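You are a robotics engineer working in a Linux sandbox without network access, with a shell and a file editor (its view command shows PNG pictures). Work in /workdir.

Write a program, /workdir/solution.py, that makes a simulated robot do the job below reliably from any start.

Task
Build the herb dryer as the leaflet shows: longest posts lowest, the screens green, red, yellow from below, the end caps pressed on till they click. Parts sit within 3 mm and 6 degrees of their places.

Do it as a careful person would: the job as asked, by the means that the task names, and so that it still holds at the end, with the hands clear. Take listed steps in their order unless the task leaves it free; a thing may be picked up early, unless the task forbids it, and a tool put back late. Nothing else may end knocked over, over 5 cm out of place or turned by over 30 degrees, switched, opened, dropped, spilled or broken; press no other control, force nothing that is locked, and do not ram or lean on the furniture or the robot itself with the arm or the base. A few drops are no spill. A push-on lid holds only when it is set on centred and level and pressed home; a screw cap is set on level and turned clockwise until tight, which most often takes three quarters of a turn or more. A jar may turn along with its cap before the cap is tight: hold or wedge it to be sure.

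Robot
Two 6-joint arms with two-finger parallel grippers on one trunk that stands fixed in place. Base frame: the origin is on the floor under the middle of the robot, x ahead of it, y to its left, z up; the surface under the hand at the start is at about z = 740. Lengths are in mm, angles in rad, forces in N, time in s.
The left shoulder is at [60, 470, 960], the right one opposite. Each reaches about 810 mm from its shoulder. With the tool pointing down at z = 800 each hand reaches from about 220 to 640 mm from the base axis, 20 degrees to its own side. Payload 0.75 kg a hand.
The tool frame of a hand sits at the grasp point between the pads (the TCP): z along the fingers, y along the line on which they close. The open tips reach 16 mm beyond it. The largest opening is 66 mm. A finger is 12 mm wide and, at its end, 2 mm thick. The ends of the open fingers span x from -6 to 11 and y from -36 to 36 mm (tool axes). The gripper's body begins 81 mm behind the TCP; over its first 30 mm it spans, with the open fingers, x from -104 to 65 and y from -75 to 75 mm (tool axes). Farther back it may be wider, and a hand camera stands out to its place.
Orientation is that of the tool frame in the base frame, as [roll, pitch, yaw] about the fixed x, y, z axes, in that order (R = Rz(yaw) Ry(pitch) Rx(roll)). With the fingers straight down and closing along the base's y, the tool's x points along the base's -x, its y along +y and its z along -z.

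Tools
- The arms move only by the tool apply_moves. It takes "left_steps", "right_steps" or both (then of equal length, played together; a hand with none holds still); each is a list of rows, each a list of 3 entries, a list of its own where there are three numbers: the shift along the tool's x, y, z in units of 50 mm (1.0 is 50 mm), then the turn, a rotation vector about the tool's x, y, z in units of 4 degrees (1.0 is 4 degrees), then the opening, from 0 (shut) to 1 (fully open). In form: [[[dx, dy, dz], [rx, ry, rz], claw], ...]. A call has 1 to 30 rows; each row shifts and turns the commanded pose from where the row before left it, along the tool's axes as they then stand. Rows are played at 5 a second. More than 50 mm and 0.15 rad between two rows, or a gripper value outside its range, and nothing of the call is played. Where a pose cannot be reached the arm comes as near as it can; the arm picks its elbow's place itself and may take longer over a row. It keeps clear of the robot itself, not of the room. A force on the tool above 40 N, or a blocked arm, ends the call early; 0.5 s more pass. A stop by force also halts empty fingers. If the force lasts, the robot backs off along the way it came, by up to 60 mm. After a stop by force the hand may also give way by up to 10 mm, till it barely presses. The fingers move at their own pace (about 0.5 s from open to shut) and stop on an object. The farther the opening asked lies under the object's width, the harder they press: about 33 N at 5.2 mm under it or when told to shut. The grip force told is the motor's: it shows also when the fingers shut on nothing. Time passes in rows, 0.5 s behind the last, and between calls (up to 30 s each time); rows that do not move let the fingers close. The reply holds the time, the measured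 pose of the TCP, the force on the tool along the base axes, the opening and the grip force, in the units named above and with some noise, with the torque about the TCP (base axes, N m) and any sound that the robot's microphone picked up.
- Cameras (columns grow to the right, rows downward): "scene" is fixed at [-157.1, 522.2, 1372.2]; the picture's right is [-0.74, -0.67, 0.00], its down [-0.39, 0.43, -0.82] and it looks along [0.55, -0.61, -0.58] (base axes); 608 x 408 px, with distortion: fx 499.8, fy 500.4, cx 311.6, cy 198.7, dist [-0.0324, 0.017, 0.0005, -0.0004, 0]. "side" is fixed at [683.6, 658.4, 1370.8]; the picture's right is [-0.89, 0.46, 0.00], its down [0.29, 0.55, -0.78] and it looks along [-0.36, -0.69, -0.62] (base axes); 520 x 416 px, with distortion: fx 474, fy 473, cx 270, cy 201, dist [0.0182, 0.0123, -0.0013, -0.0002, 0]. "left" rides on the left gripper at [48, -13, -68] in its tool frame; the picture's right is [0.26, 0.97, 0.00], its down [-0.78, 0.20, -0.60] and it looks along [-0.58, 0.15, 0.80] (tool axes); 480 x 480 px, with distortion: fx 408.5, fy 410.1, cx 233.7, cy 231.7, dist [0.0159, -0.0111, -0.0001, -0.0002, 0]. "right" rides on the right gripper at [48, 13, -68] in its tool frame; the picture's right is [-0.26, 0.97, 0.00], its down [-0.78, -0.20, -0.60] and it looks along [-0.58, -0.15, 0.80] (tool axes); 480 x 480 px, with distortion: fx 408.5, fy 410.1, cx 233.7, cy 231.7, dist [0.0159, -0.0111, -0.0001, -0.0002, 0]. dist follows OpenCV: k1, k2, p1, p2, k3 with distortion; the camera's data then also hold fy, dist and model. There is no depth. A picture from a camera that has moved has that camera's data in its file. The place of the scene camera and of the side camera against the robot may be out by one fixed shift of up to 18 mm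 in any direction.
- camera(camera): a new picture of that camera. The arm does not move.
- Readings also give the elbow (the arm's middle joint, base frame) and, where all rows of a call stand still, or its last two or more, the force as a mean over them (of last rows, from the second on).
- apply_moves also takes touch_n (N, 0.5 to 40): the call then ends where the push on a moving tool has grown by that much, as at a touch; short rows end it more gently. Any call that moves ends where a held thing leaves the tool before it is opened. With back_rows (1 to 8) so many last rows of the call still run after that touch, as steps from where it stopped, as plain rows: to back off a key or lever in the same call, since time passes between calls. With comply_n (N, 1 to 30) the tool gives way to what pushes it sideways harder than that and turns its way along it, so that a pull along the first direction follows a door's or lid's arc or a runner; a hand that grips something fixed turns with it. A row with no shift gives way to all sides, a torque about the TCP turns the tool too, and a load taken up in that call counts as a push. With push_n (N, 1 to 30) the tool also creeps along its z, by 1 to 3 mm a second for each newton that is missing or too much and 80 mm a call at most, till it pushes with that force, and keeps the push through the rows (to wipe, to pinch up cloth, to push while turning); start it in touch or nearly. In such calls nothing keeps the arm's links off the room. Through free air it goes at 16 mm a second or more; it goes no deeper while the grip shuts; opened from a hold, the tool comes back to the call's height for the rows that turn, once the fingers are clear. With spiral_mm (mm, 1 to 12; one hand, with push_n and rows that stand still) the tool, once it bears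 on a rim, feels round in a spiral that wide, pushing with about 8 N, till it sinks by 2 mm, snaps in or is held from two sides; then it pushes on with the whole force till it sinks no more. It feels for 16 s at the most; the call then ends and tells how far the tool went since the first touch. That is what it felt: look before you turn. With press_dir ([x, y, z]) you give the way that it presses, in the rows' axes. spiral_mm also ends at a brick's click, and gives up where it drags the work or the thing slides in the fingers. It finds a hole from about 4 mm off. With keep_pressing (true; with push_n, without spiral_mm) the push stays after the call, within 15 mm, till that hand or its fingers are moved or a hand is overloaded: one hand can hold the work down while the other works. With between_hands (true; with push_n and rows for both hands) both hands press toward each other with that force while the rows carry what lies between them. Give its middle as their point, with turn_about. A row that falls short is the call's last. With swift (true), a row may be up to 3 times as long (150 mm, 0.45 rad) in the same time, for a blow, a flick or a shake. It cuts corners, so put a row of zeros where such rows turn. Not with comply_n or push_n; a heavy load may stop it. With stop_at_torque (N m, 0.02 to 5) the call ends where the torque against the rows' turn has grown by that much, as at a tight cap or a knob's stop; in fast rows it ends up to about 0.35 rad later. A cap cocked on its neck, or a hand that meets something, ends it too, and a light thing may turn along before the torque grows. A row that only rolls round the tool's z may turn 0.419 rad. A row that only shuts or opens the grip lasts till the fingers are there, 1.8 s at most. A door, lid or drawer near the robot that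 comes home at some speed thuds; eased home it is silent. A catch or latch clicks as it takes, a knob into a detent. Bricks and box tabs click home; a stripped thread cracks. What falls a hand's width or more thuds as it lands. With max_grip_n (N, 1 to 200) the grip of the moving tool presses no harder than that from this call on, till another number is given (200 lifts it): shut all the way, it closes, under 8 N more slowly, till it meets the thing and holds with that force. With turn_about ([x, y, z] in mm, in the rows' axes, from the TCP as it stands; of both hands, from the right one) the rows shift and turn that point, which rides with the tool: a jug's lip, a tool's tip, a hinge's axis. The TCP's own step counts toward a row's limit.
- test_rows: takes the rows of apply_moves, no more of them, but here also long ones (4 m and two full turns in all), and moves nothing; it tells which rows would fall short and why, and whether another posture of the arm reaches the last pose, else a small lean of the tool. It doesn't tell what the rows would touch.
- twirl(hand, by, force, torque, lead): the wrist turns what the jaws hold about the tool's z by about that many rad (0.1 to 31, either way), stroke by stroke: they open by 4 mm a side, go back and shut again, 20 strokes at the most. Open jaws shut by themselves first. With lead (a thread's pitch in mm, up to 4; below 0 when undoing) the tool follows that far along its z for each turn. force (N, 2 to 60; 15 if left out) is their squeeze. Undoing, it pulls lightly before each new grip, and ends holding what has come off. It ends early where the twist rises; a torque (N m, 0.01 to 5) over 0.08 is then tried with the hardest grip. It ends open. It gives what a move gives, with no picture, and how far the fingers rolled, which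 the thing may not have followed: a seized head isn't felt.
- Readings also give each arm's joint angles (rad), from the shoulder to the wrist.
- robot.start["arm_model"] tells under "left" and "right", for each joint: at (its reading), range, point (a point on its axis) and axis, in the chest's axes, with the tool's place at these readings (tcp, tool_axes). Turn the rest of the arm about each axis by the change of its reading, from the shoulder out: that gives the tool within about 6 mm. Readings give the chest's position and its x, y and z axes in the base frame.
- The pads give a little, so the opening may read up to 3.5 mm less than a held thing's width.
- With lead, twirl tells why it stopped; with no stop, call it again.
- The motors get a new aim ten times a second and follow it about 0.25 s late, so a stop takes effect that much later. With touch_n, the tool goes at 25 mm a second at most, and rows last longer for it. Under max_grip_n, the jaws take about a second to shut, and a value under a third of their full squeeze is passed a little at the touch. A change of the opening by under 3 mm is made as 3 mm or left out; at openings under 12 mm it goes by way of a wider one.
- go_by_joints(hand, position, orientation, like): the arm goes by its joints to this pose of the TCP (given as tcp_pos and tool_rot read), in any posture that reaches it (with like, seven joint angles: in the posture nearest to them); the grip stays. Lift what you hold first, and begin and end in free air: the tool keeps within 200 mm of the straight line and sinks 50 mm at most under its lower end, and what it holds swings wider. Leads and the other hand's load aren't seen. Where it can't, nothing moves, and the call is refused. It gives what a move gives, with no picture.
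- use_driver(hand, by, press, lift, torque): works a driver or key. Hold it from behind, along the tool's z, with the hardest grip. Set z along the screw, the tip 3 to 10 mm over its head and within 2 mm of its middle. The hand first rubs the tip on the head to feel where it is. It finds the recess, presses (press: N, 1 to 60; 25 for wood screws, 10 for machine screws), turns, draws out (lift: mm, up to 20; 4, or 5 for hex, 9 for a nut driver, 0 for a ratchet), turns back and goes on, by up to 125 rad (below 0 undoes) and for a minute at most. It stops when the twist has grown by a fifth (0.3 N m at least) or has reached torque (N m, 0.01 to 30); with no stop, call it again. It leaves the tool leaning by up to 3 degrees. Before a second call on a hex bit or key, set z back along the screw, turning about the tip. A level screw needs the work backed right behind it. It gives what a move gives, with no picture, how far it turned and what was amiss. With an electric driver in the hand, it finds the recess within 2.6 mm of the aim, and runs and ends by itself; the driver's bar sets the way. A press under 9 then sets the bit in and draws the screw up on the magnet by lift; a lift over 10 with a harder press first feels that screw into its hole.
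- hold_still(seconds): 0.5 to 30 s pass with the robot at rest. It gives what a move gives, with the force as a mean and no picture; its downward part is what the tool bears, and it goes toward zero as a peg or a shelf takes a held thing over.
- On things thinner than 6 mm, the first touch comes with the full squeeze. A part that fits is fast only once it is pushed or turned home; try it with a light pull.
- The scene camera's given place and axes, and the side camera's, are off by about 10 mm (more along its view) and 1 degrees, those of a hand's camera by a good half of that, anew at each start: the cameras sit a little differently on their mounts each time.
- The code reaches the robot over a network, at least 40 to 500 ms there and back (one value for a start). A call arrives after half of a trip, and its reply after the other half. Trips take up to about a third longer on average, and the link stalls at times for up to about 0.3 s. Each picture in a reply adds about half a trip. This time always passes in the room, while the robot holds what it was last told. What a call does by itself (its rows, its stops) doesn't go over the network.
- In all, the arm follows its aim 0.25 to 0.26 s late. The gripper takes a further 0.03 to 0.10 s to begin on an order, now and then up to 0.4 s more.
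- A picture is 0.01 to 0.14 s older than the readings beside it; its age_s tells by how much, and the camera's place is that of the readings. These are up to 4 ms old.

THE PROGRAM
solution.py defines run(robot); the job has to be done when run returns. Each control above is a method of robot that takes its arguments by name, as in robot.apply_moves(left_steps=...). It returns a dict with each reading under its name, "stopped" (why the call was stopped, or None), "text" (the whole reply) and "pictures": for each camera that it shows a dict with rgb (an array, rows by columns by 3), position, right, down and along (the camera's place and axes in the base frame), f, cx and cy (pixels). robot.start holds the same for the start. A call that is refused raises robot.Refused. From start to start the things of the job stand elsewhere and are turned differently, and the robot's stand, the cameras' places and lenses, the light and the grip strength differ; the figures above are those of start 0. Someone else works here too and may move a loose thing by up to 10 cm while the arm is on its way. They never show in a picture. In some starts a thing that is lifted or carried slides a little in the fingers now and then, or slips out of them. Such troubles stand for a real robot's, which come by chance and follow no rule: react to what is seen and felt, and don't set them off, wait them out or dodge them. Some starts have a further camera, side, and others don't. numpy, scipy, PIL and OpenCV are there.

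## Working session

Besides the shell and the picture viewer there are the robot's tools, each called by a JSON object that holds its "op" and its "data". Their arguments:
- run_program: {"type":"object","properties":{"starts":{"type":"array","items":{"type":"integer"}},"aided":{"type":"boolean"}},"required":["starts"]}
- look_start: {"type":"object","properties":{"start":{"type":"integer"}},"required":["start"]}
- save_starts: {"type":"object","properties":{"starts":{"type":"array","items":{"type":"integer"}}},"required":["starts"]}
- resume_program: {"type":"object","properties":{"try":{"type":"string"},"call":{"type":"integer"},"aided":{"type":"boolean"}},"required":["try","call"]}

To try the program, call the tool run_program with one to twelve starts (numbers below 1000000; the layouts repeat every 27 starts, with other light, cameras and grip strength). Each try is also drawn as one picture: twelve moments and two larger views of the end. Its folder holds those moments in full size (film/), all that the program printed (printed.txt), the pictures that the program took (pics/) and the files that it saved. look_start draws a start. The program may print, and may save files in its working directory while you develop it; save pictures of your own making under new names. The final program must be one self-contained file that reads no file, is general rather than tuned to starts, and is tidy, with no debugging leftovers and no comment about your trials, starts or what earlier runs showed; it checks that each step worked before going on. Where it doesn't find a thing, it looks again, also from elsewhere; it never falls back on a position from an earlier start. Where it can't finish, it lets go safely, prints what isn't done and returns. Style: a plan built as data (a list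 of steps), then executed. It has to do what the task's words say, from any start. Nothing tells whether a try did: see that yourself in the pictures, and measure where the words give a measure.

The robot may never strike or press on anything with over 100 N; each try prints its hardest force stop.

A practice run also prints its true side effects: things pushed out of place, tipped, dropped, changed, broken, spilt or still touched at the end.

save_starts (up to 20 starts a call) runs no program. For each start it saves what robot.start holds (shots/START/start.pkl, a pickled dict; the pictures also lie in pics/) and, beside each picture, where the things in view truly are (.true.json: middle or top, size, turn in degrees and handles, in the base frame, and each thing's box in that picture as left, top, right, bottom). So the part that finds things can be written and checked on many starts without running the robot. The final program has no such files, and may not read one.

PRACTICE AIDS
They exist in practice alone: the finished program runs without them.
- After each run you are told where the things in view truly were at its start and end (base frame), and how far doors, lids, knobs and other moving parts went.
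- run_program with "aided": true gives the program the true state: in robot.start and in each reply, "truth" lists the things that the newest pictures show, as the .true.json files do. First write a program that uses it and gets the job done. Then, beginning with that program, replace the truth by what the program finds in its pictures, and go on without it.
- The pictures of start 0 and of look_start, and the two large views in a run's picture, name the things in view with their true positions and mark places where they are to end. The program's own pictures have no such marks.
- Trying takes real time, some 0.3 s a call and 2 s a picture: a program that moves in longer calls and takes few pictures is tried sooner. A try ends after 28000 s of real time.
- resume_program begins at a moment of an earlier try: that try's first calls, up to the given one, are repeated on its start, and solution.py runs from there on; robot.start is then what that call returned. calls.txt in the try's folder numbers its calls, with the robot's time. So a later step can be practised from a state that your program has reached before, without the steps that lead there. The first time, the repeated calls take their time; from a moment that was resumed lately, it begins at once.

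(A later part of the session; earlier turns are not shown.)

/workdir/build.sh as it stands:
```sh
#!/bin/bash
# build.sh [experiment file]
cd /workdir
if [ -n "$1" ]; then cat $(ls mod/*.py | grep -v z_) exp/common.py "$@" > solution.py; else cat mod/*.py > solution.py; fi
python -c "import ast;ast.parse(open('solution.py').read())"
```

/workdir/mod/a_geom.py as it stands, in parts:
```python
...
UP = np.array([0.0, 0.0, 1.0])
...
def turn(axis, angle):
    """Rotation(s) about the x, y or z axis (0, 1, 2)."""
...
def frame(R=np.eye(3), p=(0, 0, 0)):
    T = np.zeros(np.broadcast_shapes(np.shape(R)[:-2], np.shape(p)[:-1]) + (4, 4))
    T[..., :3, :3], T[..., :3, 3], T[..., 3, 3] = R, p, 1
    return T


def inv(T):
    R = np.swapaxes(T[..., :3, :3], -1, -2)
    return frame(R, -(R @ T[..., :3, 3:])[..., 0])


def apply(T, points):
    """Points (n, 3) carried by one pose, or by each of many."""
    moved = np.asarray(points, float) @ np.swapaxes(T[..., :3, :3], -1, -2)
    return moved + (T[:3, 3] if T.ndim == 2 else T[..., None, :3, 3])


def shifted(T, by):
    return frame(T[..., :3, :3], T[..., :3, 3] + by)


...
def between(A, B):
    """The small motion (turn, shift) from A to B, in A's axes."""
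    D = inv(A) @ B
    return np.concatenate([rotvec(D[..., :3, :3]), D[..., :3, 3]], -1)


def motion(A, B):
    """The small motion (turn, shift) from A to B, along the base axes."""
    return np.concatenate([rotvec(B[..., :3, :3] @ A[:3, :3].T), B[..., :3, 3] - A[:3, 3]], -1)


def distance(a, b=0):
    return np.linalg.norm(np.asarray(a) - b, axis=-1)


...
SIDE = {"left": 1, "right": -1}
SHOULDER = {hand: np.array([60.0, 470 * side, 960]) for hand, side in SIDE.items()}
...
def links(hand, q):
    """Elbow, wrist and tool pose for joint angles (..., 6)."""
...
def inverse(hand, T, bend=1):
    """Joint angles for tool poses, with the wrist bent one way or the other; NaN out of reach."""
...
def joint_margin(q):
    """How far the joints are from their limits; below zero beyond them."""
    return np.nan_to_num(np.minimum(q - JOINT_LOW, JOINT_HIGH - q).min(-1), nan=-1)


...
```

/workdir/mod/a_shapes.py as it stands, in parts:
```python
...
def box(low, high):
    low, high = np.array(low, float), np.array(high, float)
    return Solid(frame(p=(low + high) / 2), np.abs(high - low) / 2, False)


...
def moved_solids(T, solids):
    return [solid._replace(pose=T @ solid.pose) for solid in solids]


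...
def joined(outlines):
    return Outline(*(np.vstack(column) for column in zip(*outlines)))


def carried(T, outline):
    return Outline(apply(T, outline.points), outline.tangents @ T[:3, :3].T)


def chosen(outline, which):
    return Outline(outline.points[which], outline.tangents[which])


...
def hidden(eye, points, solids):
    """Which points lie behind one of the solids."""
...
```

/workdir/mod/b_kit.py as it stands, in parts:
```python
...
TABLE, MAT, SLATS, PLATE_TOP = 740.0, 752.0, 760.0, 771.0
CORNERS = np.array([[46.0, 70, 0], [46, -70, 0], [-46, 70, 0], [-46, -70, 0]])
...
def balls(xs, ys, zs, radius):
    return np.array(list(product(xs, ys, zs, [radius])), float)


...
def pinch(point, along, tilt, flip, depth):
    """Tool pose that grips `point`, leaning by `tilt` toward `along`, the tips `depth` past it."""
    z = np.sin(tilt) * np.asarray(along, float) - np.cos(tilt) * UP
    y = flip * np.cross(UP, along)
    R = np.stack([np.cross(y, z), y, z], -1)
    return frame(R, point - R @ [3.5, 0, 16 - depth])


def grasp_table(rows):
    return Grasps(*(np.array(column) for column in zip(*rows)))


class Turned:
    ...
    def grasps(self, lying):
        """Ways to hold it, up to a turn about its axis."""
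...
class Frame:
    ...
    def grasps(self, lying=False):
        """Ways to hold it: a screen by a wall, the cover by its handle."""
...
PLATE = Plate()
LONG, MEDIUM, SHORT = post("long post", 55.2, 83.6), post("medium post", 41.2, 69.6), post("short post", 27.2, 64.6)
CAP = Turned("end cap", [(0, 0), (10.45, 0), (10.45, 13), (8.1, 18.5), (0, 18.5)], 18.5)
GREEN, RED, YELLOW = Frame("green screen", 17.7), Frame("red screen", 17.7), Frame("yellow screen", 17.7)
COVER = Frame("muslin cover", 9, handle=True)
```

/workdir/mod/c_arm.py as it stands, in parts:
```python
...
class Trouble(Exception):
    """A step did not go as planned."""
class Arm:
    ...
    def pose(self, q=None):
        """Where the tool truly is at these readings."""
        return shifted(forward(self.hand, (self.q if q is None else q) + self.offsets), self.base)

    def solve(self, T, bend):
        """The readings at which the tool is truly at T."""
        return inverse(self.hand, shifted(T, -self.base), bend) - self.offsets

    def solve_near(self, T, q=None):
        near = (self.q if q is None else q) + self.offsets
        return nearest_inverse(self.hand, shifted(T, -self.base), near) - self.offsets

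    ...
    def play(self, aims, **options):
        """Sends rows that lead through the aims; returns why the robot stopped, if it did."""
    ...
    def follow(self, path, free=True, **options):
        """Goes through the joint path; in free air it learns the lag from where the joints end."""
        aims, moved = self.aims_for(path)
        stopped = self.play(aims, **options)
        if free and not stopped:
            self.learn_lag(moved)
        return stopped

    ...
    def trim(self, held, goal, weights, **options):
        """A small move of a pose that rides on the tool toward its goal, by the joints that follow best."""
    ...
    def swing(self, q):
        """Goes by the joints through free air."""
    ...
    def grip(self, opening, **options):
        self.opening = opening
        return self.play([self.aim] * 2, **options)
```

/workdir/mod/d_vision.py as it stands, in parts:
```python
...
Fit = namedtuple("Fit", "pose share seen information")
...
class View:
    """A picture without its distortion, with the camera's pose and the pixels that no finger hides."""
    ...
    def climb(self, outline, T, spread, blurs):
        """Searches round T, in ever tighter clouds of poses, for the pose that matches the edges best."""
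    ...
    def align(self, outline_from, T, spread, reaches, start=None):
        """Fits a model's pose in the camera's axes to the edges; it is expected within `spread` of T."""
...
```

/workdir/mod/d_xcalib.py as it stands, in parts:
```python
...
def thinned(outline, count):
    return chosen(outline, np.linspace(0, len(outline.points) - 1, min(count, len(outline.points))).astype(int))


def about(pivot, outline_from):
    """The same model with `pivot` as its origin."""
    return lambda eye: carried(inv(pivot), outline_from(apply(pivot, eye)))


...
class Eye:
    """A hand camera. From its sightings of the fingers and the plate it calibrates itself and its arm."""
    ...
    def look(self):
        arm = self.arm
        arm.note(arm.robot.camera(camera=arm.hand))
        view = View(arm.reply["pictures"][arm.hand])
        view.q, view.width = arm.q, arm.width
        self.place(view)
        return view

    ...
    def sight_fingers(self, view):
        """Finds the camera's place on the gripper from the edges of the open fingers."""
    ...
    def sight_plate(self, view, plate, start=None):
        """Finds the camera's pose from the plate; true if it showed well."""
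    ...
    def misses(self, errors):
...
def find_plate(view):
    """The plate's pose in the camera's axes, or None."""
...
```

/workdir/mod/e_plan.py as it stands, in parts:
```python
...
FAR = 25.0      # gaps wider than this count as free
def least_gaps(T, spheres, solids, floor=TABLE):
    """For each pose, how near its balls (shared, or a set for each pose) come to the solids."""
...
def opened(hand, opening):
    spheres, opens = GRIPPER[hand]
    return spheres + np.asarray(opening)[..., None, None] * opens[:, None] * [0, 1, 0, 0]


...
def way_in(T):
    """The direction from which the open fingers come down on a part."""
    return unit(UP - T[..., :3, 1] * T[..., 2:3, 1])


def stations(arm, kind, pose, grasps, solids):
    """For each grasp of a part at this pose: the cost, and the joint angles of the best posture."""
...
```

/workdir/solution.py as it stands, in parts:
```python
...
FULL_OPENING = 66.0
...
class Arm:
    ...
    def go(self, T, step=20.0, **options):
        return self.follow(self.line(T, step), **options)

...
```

```bash
cd /workdir; cat > mod/f_site.py <<'E'


# ---------------------------------------------------------------- what stands where

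class Part:
    def __init__(self, kind, pose):
        self.kind, self.pose, self.built = kind, pose, False

    @property
    def solids(self):
        return moved_solids(self.pose, self.kind.solids)


def assembly(parts, origin):
    """The outline of several parts as one model about `origin`."""
    def outline(eye):
        poses = [inv(origin) @ part.pose for part in parts]
        whole = joined([carried(T, part.kind.outline(apply(inv(T), eye))) for part, T in zip(parts, poses)])
        solids = [solid for part, T in zip(parts, poses) for solid in moved_solids(T, part.kind.solids)]
        return chosen(whole, ~hidden(eye, whole.points, solids))
    return outline


def locate(view, model, pose, spread, blockers=(), blurs=(4, 2.5, 2.5, 1.5, 1.5)):
    """Fits a model that is expected within `spread` of `pose` to a picture."""
    blockers = moved_solids(inv(pose), blockers)

    def outline(eye):
        whole = model(eye)
        return chosen(whole, ~hidden(eye, whole.points, blockers))

    T = inv(view.pose) @ pose
    seen = outline(inv(T)[:3, 3])
    if len(seen.points) < 6:
        return Fit(pose, 0.0, 0.0, np.zeros((6, 6)))
    fit = view.align(outline, T, spread, (4, 3, 2, 2), view.climb(thinned(seen, 140), T, np.array(spread), blurs))
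    return fit._replace(pose=view.pose @ fit.pose)


class Site:
    """The plate, the parts, and the room that the arms must keep out of."""

    def __init__(self, plate):
        self.plate, self.parts = Part(PLATE, plate), []
        self.fixed = []

    def solids(self, *without):
        return self.fixed + [solid for part in [self.plate] + self.parts if part not in without for solid in part.solids]

    def bearing(self, goal):
        """The parts that make up the dryer's top, on which a part with this goal is set."""
        built = [part for part in self.parts if part.built]
        floor = max([self.plate] + [part for part in built if not part.kind.round], key=lambda part: part.pose[2, 3])
        return [floor] + [part for part in built if part.kind.round and part.pose[2, 3] + part.kind.height > floor.pose[2, 3]]
E
cat > mod/g_hand.py <<'E'


# ---------------------------------------------------------------- one hand at work

ROUND_WEIGHTS = np.array([25, 25, 4, 1, 1, 0.5])       # how much an error of turn and of place counts
FRAME_WEIGHTS = np.array([50, 50, 80, 1, 1, 0.5])
GRIP_FORCE = 200


class Hand(Arm):
    """An arm with its camera and the part that it holds."""

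    def __init__(self, robot, hand):
        super().__init__(robot, hand)
        self.eye = Eye(self)
        self.part = self.held = self.site = self.other = None

    def body(self):
        """The arm as solids that the other arm must keep clear of."""
        elbow, wrist, _ = links(self.hand, self.q)
        limbs = [box(p - 45, p + 45) for p in np.linspace(wrist, elbow, 5) + self.base]
        return limbs + moved_solids(self.pose(), [box((-30, -40, -75), (30, 40, 16)), box((-110, -75, -140), (65, 75, -70))])

    def gaps(self, path, solids):
        """For each posture, how near the arm and its load come to the solids."""
        spheres = opened(self.hand, self.opening)
        if self.part:
            spheres = np.vstack([spheres, np.c_[apply(self.held, self.part.kind.balls[:, :3]), self.part.kind.balls[:, 3]]])
        return np.minimum(least_gaps(self.pose(path), spheres, solids).min(1), forearm_gaps(self, path, solids))

    def rise(self, q, height):
        """The joint path straight up from posture q, or None."""
        path = [q]
        for up in np.linspace(0, height, int(height / 25) + 2)[1:]:
            path.append(self.solve_near(shifted(self.pose(q), up * UP), path[-1]))
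            if joint_margin(path[-1]) < 0.01 or np.abs(path[-1] - path[-2]).max() > 0.4:
                return None
        return path

    def route(self, start, goal, solids):
        """The lowest way up, across and down that keeps well clear of the solids, or None."""
        heights = (0, 30, 60, 100, 150, 200, 260)
        ups, downs = ([path for path in (self.rise(q, h) for h in heights) if path and self.gaps(np.array(path), solids).min() > 0]
                      for q in (start, goal))
        for up, down in sorted(product(ups, downs), key=lambda pair: len(pair[0]) + len(pair[1])):
            count = int(np.abs(down[-1] - up[-1]).max() / 0.04) + 2
            if self.gaps(np.linspace(up[-1], down[-1], count), solids).min() > 22:
                return up, down[::-1]
        return None

    def travel(self, goal):
        """Goes to a posture, over everything that stands in the way."""
        solids = self.site.solids(self.part) + self.other.body()
        way = self.route(self.q, goal, solids)
        if not way:
            raise Trouble("no free way")
        up, down = way
        if distance(up[0], up[-1]) > 1e-6:
            self.follow(up[1:])
        self.swing(down[0])
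        if distance(down[0], down[-1]) > 1e-6:
            self.follow(down[1:])

    def settle(self, held, goal, weights, within, tries):
        """Trims the arm's place until the pose that rides on the tool is near enough to its goal."""
        for _ in range(tries):
            if distance(weights * motion(self.pose() @ held, goal)) < within:
                return
            self.trim(held, goal, weights)

    def pick(self, part, grasps, choice, q):
        """Looks closely at a part, grips it and lifts it."""
        grasp = inv(part.pose) @ self.pose(q)
        self.travel(self.solve_near(shifted(self.pose(q), 45 * way_in(self.pose(q))), q))
        self.opening = FULL_OPENING
        self.grip(grasps.opening[choice] + 10)
        fit = locate(self.eye.look(), part.kind.outline, part.pose, [0.005, 0.005, 0.03, 3, 3, 0.5], self.site.solids(part))
        LOG_('pick', fit.share, fit.pose[:3, 3] - part.pose[:3, 3])
        part.pose = fit.pose
        T = part.pose @ grasp
        self.opening = grasps.opening[choice]
        self.go(shifted(T, 14 * way_in(T)), 12)
        self.go(shifted(T, 2 * way_in(T)), 6)
        self.settle(np.eye(4), T, np.array([20, 20, 20, 1, 1, 0.7]), 1.5, 3)
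        LOG_('at', between(T, self.pose())[3:])
        self.grip(0, max_grip_n=GRIP_FORCE)
        self.play([self.aim] * 2)
        self.part, self.held = part, inv(self.pose()) @ part.pose
        self.pinched = (self.held @ grasp)[:3, 3] + [3.5, 0, 8]
        self.held[1, 3] -= self.pinched[1]
        self.pinched[1] = 0
        self.go(shifted(self.pose(), 35 * UP), 10)
        LOG_('width', self.width)

    def measure_load(self, view, slack=1.0):
        """Finds how the part lies between the fingers."""
        pivot = frame(p=self.pinched)
        model = about(inv(self.held) @ pivot, self.part.kind.outline)
        spread = np.array([0.03, 0.08, 0.03, 2.5, 0.7, 2.5]) * slack
        fit = locate(view, model, self.pose() @ pivot, spread, blurs=(6, 4, 4, 2.5, 2.5, 1.5, 1.5))
        change = inv(self.pose()) @ fit.pose @ inv(pivot)
        LOG_('load', fit.share, fit.seen, np.degrees(between(pivot, change @ pivot)[:3]), between(pivot, change @ pivot)[3:])
        if fit.share > 0.5:
            self.held = change @ self.held
        return fit.share > 0.5

    def measure_goal(self, view, goal):
        """Where the goal lies as this camera sees it from here."""
        load = moved_solids(self.pose() @ self.held, self.part.kind.solids)
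        bearing = self.site.bearing(goal)
        fit = locate(view, assembly(bearing, goal), goal, [0.005, 0.005, 0.01, 2, 2, 1.5], load + self.site.solids(self.part, *bearing))
        LOG_('goal', fit.share, fit.seen, fit.pose[:3, 3] - goal[:3, 3])
        return frame(goal[:3, :3], fit.pose[:3, 3]) if fit.share > 0.5 else goal

    def facing(self, goal):
        """The goal, turned about its axis as the held part is if that part is round."""
        if not self.part.kind.round:
            return goal
        R = goal[:3, :3].T @ (self.pose() @ self.held)[:3, :3]
        return goal @ frame(turn(2, np.arctan2(R[1, 0] - R[0, 1], R[0, 0] + R[1, 1])))

    def carry(self, pose, step=20.0, **options):
        return self.go(pose @ inv(self.held), step, **options)

    def seat(self, nominal, pin, q):
        """Threads the held part onto pins of this length, and checks that it is down."""
        weights = ROUND_WEIGHTS if self.part.kind.round else FRAME_WEIGHTS
        self.measure_load(self.eye.look())
        self.travel(self.solve_near(shifted(self.pose(q), (pin + 35) * UP), q))
        self.carry(shifted(self.facing(nominal), (pin + 9) * UP), 10)
        for attempt in range(6):
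            view = self.eye.look()
            self.measure_load(view, 0.6)
            goal = self.facing(self.measure_goal(view, nominal))
            height = lambda: (self.pose() @ self.held)[2, 3] - goal[2, 3]
            off = lambda: motion(goal, self.pose() @ self.held) * [57, 57, 57, 1, 1, 1]
            self.carry(shifted(goal, (pin + 4) * UP))
            self.settle(self.held, shifted(goal, (pin + 2.5) * UP), weights, 1.0, 7)
            LOG_('hover', off())
            self.trim(self.held, shifted(goal, (pin - 3) * UP), weights, free=False)
            LOG_('  down', off(), self.force)
            self.carry(shifted(goal, (pin - 8) * UP), free=False)
            LOG_('  down', off(), self.force)
            if height() < pin - 4:
                self.carry(shifted(goal, -1 * UP), 6, free=False)
                LOG_('  seat', off(), self.force)
                self.measure_load(self.eye.look(), 0.6)
                LOG_('  seen', off())
                if height() < pin - 5:
                    return attempt
            self.carry(shifted(goal, (pin + 9) * UP), 6)
        raise Trouble("it does not go onto its pins")

    def let_go(self, pose, opening):
        self.grip(opening)
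        self.part.pose, self.part = pose, None
        T = self.pose()
        self.go(shifted(T, 45 * way_in(T)), 10)
E
cat >> mod/e_plan.py <<'E'


def forearm_gaps(arm, q, solids):
    """For each posture, how near the forearm comes to the solids."""
    elbow, wrist, _ = links(arm.hand, q + arm.offsets)
    centres = wrist[:, None] + np.linspace(0.15, 1, 6)[:, None] * (elbow - wrist)[:, None] + arm.base
    spheres = np.concatenate([centres, np.full(centres.shape[:2] + (1,), 38.0)], -1)
    return least_gaps(frame(p=np.zeros((len(q), 3))), spheres, solids).min(1)
E
cat > exp/common.py <<'E'


import pickle, traceback
np.set_printoptions(precision=1, suppress=True, linewidth=200)
LOG, TEXT, SHEETS = [], [], []
def LOG_(*a):
    TEXT.append('%4d %6.1f ' % (len(LOG), LOG[-1][2].get('time', 0) if LOG else 0) + ' '.join('%.2f' % x if isinstance(x, (float, np.floating)) else str(x) for x in a))
class Spy:
    def __init__(s, robot): s.robot, s.start, s.Refused = robot, robot.start, robot.Refused
    def __getattr__(s, name):
        def call(**k):
            r = getattr(s.robot, name)(**k); LOG.append((name, k, r))
            extra = [l for l in r['text'].split('\n') if any(w in l.lower() for w in ('sound', 'click', 'thud', 'heard'))]
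            if r['stopped'] or extra: LOG_('!!', name, r['stopped'], extra)
            return r
        return call
_align = View.align
def _spy_align(self, *a, **k):
    self.last = None; f = _align(self, *a, **k)
    if self.last is not None:
        if not SHEETS or SHEETS[-1][1] is not self: SHEETS.append((len(LOG), self, []))
        SHEETS[-1][2].append(self.last[:3])
    return f
View.align = _spy_align
def dump():
    pickle.dump(LOG, open('log.pkl', 'wb')); open('log.txt', 'w').write('\n'.join(TEXT) + '\n')
    pickle.dump({n: l for n, v, l in SHEETS}, open('fits.pkl', 'wb'))
KINDS = {k.name: k for k in (LONG, MEDIUM, SHORT)}
KINDS.update({'green drying screen': GREEN, 'red drying screen': RED, 'yellow drying screen': YELLOW, 'muslin cover': COVER})
def true_things(robot):
    out = []
    for t in robot.start['truth']:
        if t['name'] not in KINDS: continue
        k = KINDS[t['name']]; c = np.array(t['centre'], float)
        if t['tilt'] > 45:
            R = turn(2, np.radians(t['yaw'])) @ turn(1, np.pi / 2); out.append([k, frame(R, c - R[:, 2] * k.height / 2)])
        else: out.append([k, frame(p=[c[0], c[1], t['foot_top_z'][0]])])
    off = [p for k, p in out if k is GREEN][0][:3, 3] - [360, 265, 760]
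    for x, y in ((330, -118), (330, -66), (330, -14), (333, 141)): out.append([CAP, frame(p=off + [x, y, 752])])
    return out, off
def truth_near(reply, kind, p):
    c = [t for t in reply.get('truth', []) if KINDS.get(t['name'], CAP) is kind]
    if not c: return None
    t = min(c, key=lambda t: distance(t['centre'], p)); return np.array(t['centre']) - p, t['tilt'], t['foot_top_z']
E
cat > exp/e7.py <<'E'
def vantages(h, target, ranges):
    out = []
    heading = np.arctan2(*(target - SHOULDER[h.hand])[1::-1])
    for d, tilt, yaw, roll in product(ranges, (-0.2, 0.1, 0.4, 0.7), (-0.7, 0, 0.7), (-1, 0, 1)):
        R = turn(2, heading + yaw) @ turn(1, np.pi - tilt) @ turn(2, roll)
        T = frame(R, target - R @ (h.eye.mount[:3, 2] * d + h.eye.mount[:3, 3]))
        out.append(h.solve(T, 1))
    q = np.array(out); q = q[(joint_margin(q) > 0.1)]; q = q[(np.abs(q[:, 3]) < 1.3) & (q[:, 4] > 0.25)]
    return q[h.gaps(q, h.site.solids() + h.other.body()) >= FAR]

def calibrate(h, plate):
    Q = vantages(h, plate[:3, 3], (190, 260, 330)); done = [Q[np.argmin(np.abs(Q[:, 3]) + np.abs(Q[:, 5]) - h.pose(Q)[:, 2, 3] / 200)]]
    for n in range(7): done.append(Q[np.argmax(np.min([distance(Q * [3, 2, 2, 1, 1, 1], q * [3, 2, 2, 1, 1, 1]) for q in done], 0))])
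    for n, q in enumerate(done):
        h.travel(q); v = h.eye.look()
        if n < 3: h.eye.sight_fingers(v)
        if not h.eye.of_plate:
            T = find_plate(v)
            if T is not None and (v.pose @ T)[0, 0] < 0: T = T @ frame(turn(2, np.pi))
            ok = T is not None and h.eye.sight_plate(v, plate, T @ inv(plate) @ v.pose)
        else: ok = h.eye.sight_plate(v, plate)
    LOG_('cal', h.hand, len(h.eye.of_plate), len(h.eye.of_fingers), np.degrees(h.offsets), h.base, h.eye.mount[:3, 3], np.std(h.eye.misses(h.eye.errors)))

def run(robot):
    global GRIP_FORCE
    robot = Spy(robot); things, off = true_things(robot)
    hands = {h: Hand(robot, h) for h in SIDE}; plate = frame(p=off + [460, -40, PLATE_TOP])
    site = Site(plate); site.parts = [Part(k, p) for k, p in things]
    site.fixed = [box(off + [290, -450, 740], off + [607, 370, 752]), box(off + [700, -200, 740], off + [900, 200, 950])]
    for h, o in zip(hands.values(), list(hands.values())[::-1]): h.site, h.other = site, o
    park = {h: inverse(h, frame(turn(2, -0.3 * SIDE[h]) @ np.diag([-1., 1, -1]), [330, 420 * SIDE[h], 1050])) for h in SIDE}
    try:
        for h in hands.values(): h.swing(park[h.hand])
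        for h in hands.values():
            site.fixed.append(box((200, -600, 740), (800, 500, 850))); calibrate(h, plate); h.travel(park[h.hand]); site.fixed.pop()
        z = 0; steps = []
        for post_, fr in ((LONG, GREEN), (MEDIUM, RED), (SHORT, YELLOW)):
            steps += [(post_, c + z * UP, 11) for c in CORNERS[[0, 2, 1, 3]]] + [(fr, (z + post_.seat) * UP, post_.height - post_.seat)]; z += post_.seat + fr.seat
        steps += [(COVER, z * UP, 19.7)] + [(CAP, c + (z + 9) * UP, 10.7) for c in CORNERS[[0, 2, 1, 3]]]
        last = None
        for n, (kind, at, pin) in enumerate(steps[:NSTEPS]):
            goal = plate @ frame(p=at); G = kind.grasps(False); best = None; G = variant(n, kind, G)
            for h in hands.values():
                c2, q2 = stations(h, kind, goal, G, site.solids())
                for part in site.parts:
                    if part.kind is kind and not part.built and part.pose[2, 2] > 0.9:
                        c1, q1 = stations(h, kind, part.pose, G, site.solids(part))
                        cost = c1 + c2 + G.cost + 0.5 * (G.pose[:, 1, 1] < 0); g = cost.argmin()
                        if best is None or cost[g] < best[0]: best = (cost[g], h, part, g, q1[g], q2[g])
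            cost, h, part, g, q1, q2 = best
            LOG_('==', n, kind.name, h.hand, 'cost', cost, part.pose[:3, 3], 'tilt %.0f' % np.degrees(np.arccos(-G.pose[g, 2, 2])), 'flip', G.pose[g, 1, 1], G.pose[g, :3, 3], G.opening[g], 'F', GRIP_FORCE, q1, q2)
            if not np.isfinite(cost): break
            if last not in (None, h): last.travel(park[last.hand])
            last = h
            h.pick(part, G, g, q1); tries = h.seat(goal, pin, q2)
            if kind is CAP: press(h, goal)
            h.let_go(goal, G.opening[g]); part.built = True
            h.eye.look(); t = truth_near(h.reply, kind, goal[:3, 3] + kind.height / 2 * UP); LOG_('  end', t); print(n, tries, t and t[0], end='; ')
    except Exception as e:
        LOG_(traceback.format_exc()); print('EXC', repr(e)[:200])
    finally: dump()
E
cat > exp/v1.py <<'E'
NSTEPS = 10
def variant(n, kind, G):
    global GRIP_FORCE
    GRIP_FORCE = 200 if n % 2 or not kind.round else 12
    if kind.round and n % 5 >= 2:
        return grasp_table([(pinch(z * UP, (1, 0, 0), tilt, flip, depth), 20, 20 + 2 * gap, (gap < 9) * .5) for z, depth, gap, tilt, flip in product([22], [10], [9, 6], np.radians([20, 30, 40, 50, 60]), (1, -1))])
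    return G
E
./build.sh exp/e7.py exp/v1.py
```

```text
(no output)
```

{"op": "run_program", "data": {"starts": [0,7,1], "aided": true}}

```text
start 0: the program ran to its end; ended at 5 s after 4 calls; force stops 0; side effects: none; picture: runs/009_start0/film.png
truly, at the start (base frame, mm): long post middle [540.0, 88.0, 794.0], turned -90.0 degrees; long post middle [460.0, -220.0, 794.0], turned -90.0 degrees; long post middle [380.0, 140.0, 794.0], turned -90.0 degrees; long post middle [460.0, -168.0, 794.0], turned -90.0 degrees; green drying screen middle [360.0, 265.0, 769.0], turned -90.0 degrees; medium post middle [623.0, -251.0, 775.0], turned 136.0 degrees; medium post middle [273.0, 245.0, 787.0], turned 19.0 degrees; medium post middle [300.0, -233.0, 787.0], turned 107.0 degrees; medium post middle [375.0, 75.0, 787.0], turned 112.0 degrees; red drying screen middle [510.0, -345.0, 769.0], turned -90.0 degrees; short post middle [408.0, -191.0, 784.0], turned -51.0 degrees; short post middle [276.0, 169.0, 784.0], turned -69.0 degrees; short post middle [292.0, -116.0, 784.0], turned 159.0 degrees; short post middle [425.0, 114.0, 784.0], turned 81.0 degrees; yellow drying screen middle [510.0, 265.0, 769.0], turned -90.0 degrees; muslin cover middle [360.0, -345.0, 773.0], turned -90.0 degrees
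truly, at the end (base frame, mm): long post middle [540.0, 88.0, 794.0], turned -90.0 degrees; long post middle [460.0, -220.0, 794.0], turned -90.0 degrees; long post middle [380.0, 140.0, 794.0], turned -90.0 degrees; long post middle [460.0, -168.0, 794.0], turned -90.0 degrees; green drying screen middle [360.0, 265.0, 769.0], turned -90.0 degrees; medium post middle [623.0, -251.0, 775.0], turned 136.0 degrees; medium post middle [273.0, 245.0, 787.0], turned 19.0 degrees; medium post middle [300.0, -233.0, 787.0], turned 107.0 degrees; medium post middle [375.0, 75.0, 787.0], turned 112.0 degrees; red drying screen middle [510.0, -345.0, 769.0], turned -90.0 degrees; short post middle [408.0, -191.0, 784.0], turned -51.0 degrees; short post middle [276.0, 169.0, 784.0], turned -69.0 degrees; short post middle [292.0, -116.0, 784.0], turned 159.0 degrees; short post middle [425.0, 114.0, 784.0], turned 81.0 degrees; yellow drying screen middle [510.0, 265.0, 769.0], turned -90.0 degrees; muslin cover middle [360.0, -345.0, 773.0], turned -90.0 degrees
EXC KeyError('left_tool_rot')

start 7: the program ran to its end; ended at 7 s after 4 calls; force stops 0; side effects: none; picture: runs/009_start7/film.png
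truly, at the start (base frame, mm): long post middle [540.0, 38.0, 794.0], turned -90.0 degrees; long post middle [460.0, -270.0, 794.0], turned -90.0 degrees; long post middle [380.0, 90.0, 794.0], turned -90.0 degrees; long post middle [460.0, -218.0, 794.0], turned -90.0 degrees; green drying screen middle [360.0, 215.0, 769.0], turned -90.0 degrees; medium post middle [625.0, -337.0, 775.0], turned 126.0 degrees; medium post middle [266.0, 119.0, 787.0], turned -100.0 degrees; medium post middle [617.0, -278.0, 775.0], turned -50.0 degrees; medium post middle [596.0, 124.0, 787.0], turned 115.0 degrees; red drying screen middle [510.0, -395.0, 769.0], turned -90.0 degrees; short post middle [637.0, -235.0, 772.0], turned -146.0 degrees; short post middle [319.0, 80.0, 784.0], turned 59.0 degrees; short post middle [308.0, -214.0, 784.0], turned 162.0 degrees; short post middle [305.0, 40.0, 784.0], turned -165.0 degrees; yellow drying screen middle [510.0, 215.0, 769.0], turned -90.0 degrees; muslin cover middle [360.0, -395.0, 773.0], turned -90.0 degrees
truly, at the end (base frame, mm): long post middle [540.0, 38.0, 794.0], turned -90.0 degrees; long post middle [460.0, -270.0, 794.0], turned -90.0 degrees; long post middle [380.0, 90.0, 794.0], turned -90.0 degrees; long post middle [460.0, -218.0, 794.0], turned -90.0 degrees; green drying screen middle [360.0, 215.0, 769.0], turned -90.0 degrees; medium post middle [625.0, -337.0, 775.0], turned 126.0 degrees; medium post middle [266.0, 119.0, 787.0], turned -100.0 degrees; medium post middle [617.0, -278.0, 775.0], turned -50.0 degrees; medium post middle [596.0, 124.0, 787.0], turned 115.0 degrees; red drying screen middle [510.0, -395.0, 769.0], turned -90.0 degrees; short post middle [637.0, -235.0, 772.0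], turned -146.0 degrees; short post middle [319.0, 80.0, 784.0], turned 59.0 degrees; short post middle [308.0, -214.0, 784.0], turned 162.0 degrees; short post middle [305.0, 40.0, 784.0], turned -165.0 degrees; yellow drying screen middle [510.0, 215.0, 769.0], turned -90.0 degrees; muslin cover middle [360.0, -395.0, 773.0], turned -90.0 degrees
EXC KeyError('left_tool_rot')

start 1: the program ran to its end; ended at 7 s after 4 calls; force stops 0; side effects: none; picture: runs/009_start1/film.png
truly, at the start (base frame, mm): long post middle [590.0, 88.0, 794.0], turned -90.0 degrees; long post middle [510.0, -220.0, 794.0], turned -90.0 degrees; long post middle [430.0, 140.0, 794.0], turned -90.0 degrees; long post middle [510.0, -168.0, 794.0], turned -90.0 degrees; green drying screen middle [410.0, 265.0, 769.0], turned -90.0 degrees; medium post middle [396.0, -186.0, 787.0], turned 167.0 degrees; medium post middle [643.0, 98.0, 787.0], turned -158.0 degrees; medium post middle [339.0, -162.0, 787.0], turned 137.0 degrees; medium post middle [651.0, 154.0, 787.0], turned -164.0 degrees; red drying screen middle [560.0, -345.0, 769.0], turned -90.0 degrees; short post middle [630.0, -223.0, 784.0], turned -65.0 degrees; short post middle [486.0, 97.0, 784.0], turned -176.0 degrees; short post middle [572.0, -230.0, 784.0], turned -125.0 degrees; short post middle [304.0, 80.0, 772.0], turned 155.0 degrees; yellow drying screen middle [560.0, 265.0, 769.0], turned -90.0 degrees; muslin cover middle [410.0, -345.0, 773.0], turned -90.0 degrees
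truly, at the end (base frame, mm): long post middle [590.0, 88.0, 794.0], turned -90.0 degrees; long post middle [510.0, -220.0, 794.0], turned -90.0 degrees; long post middle [430.0, 140.0, 794.0], turned -90.0 degrees; long post middle [510.0, -168.0, 794.0], turned -90.0 degrees; green drying screen middle [410.0, 265.0, 769.0], turned -90.0 degrees; medium post middle [396.0, -186.0, 787.0], turned 167.0 degrees; medium post middle [643.0, 98.0, 787.0], turned -158.0 degrees; medium post middle [339.0, -162.0, 787.0], turned 137.0 degrees; medium post middle [651.0, 154.0, 787.0], turned -164.0 degrees; red drying screen middle [560.0, -345.0, 769.0], turned -90.0 degrees; short post middle [630.0, -223.0, 784.0], turned -65.0 degrees; short post middle [486.0, 97.0, 784.0], turned -176.0 degrees; short post middle [572.0, -230.0, 784.0], turned -125.0 degrees; short post middle [304.0, 80.0, 772.0], turned 155.0 degrees; yellow drying screen middle [560.0, 265.0, 769.0], turned -90.0 degrees; muslin cover middle [410.0, -345.0, 773.0], turned -90.0 degrees
EXC KeyError('left_tool_rot')
```

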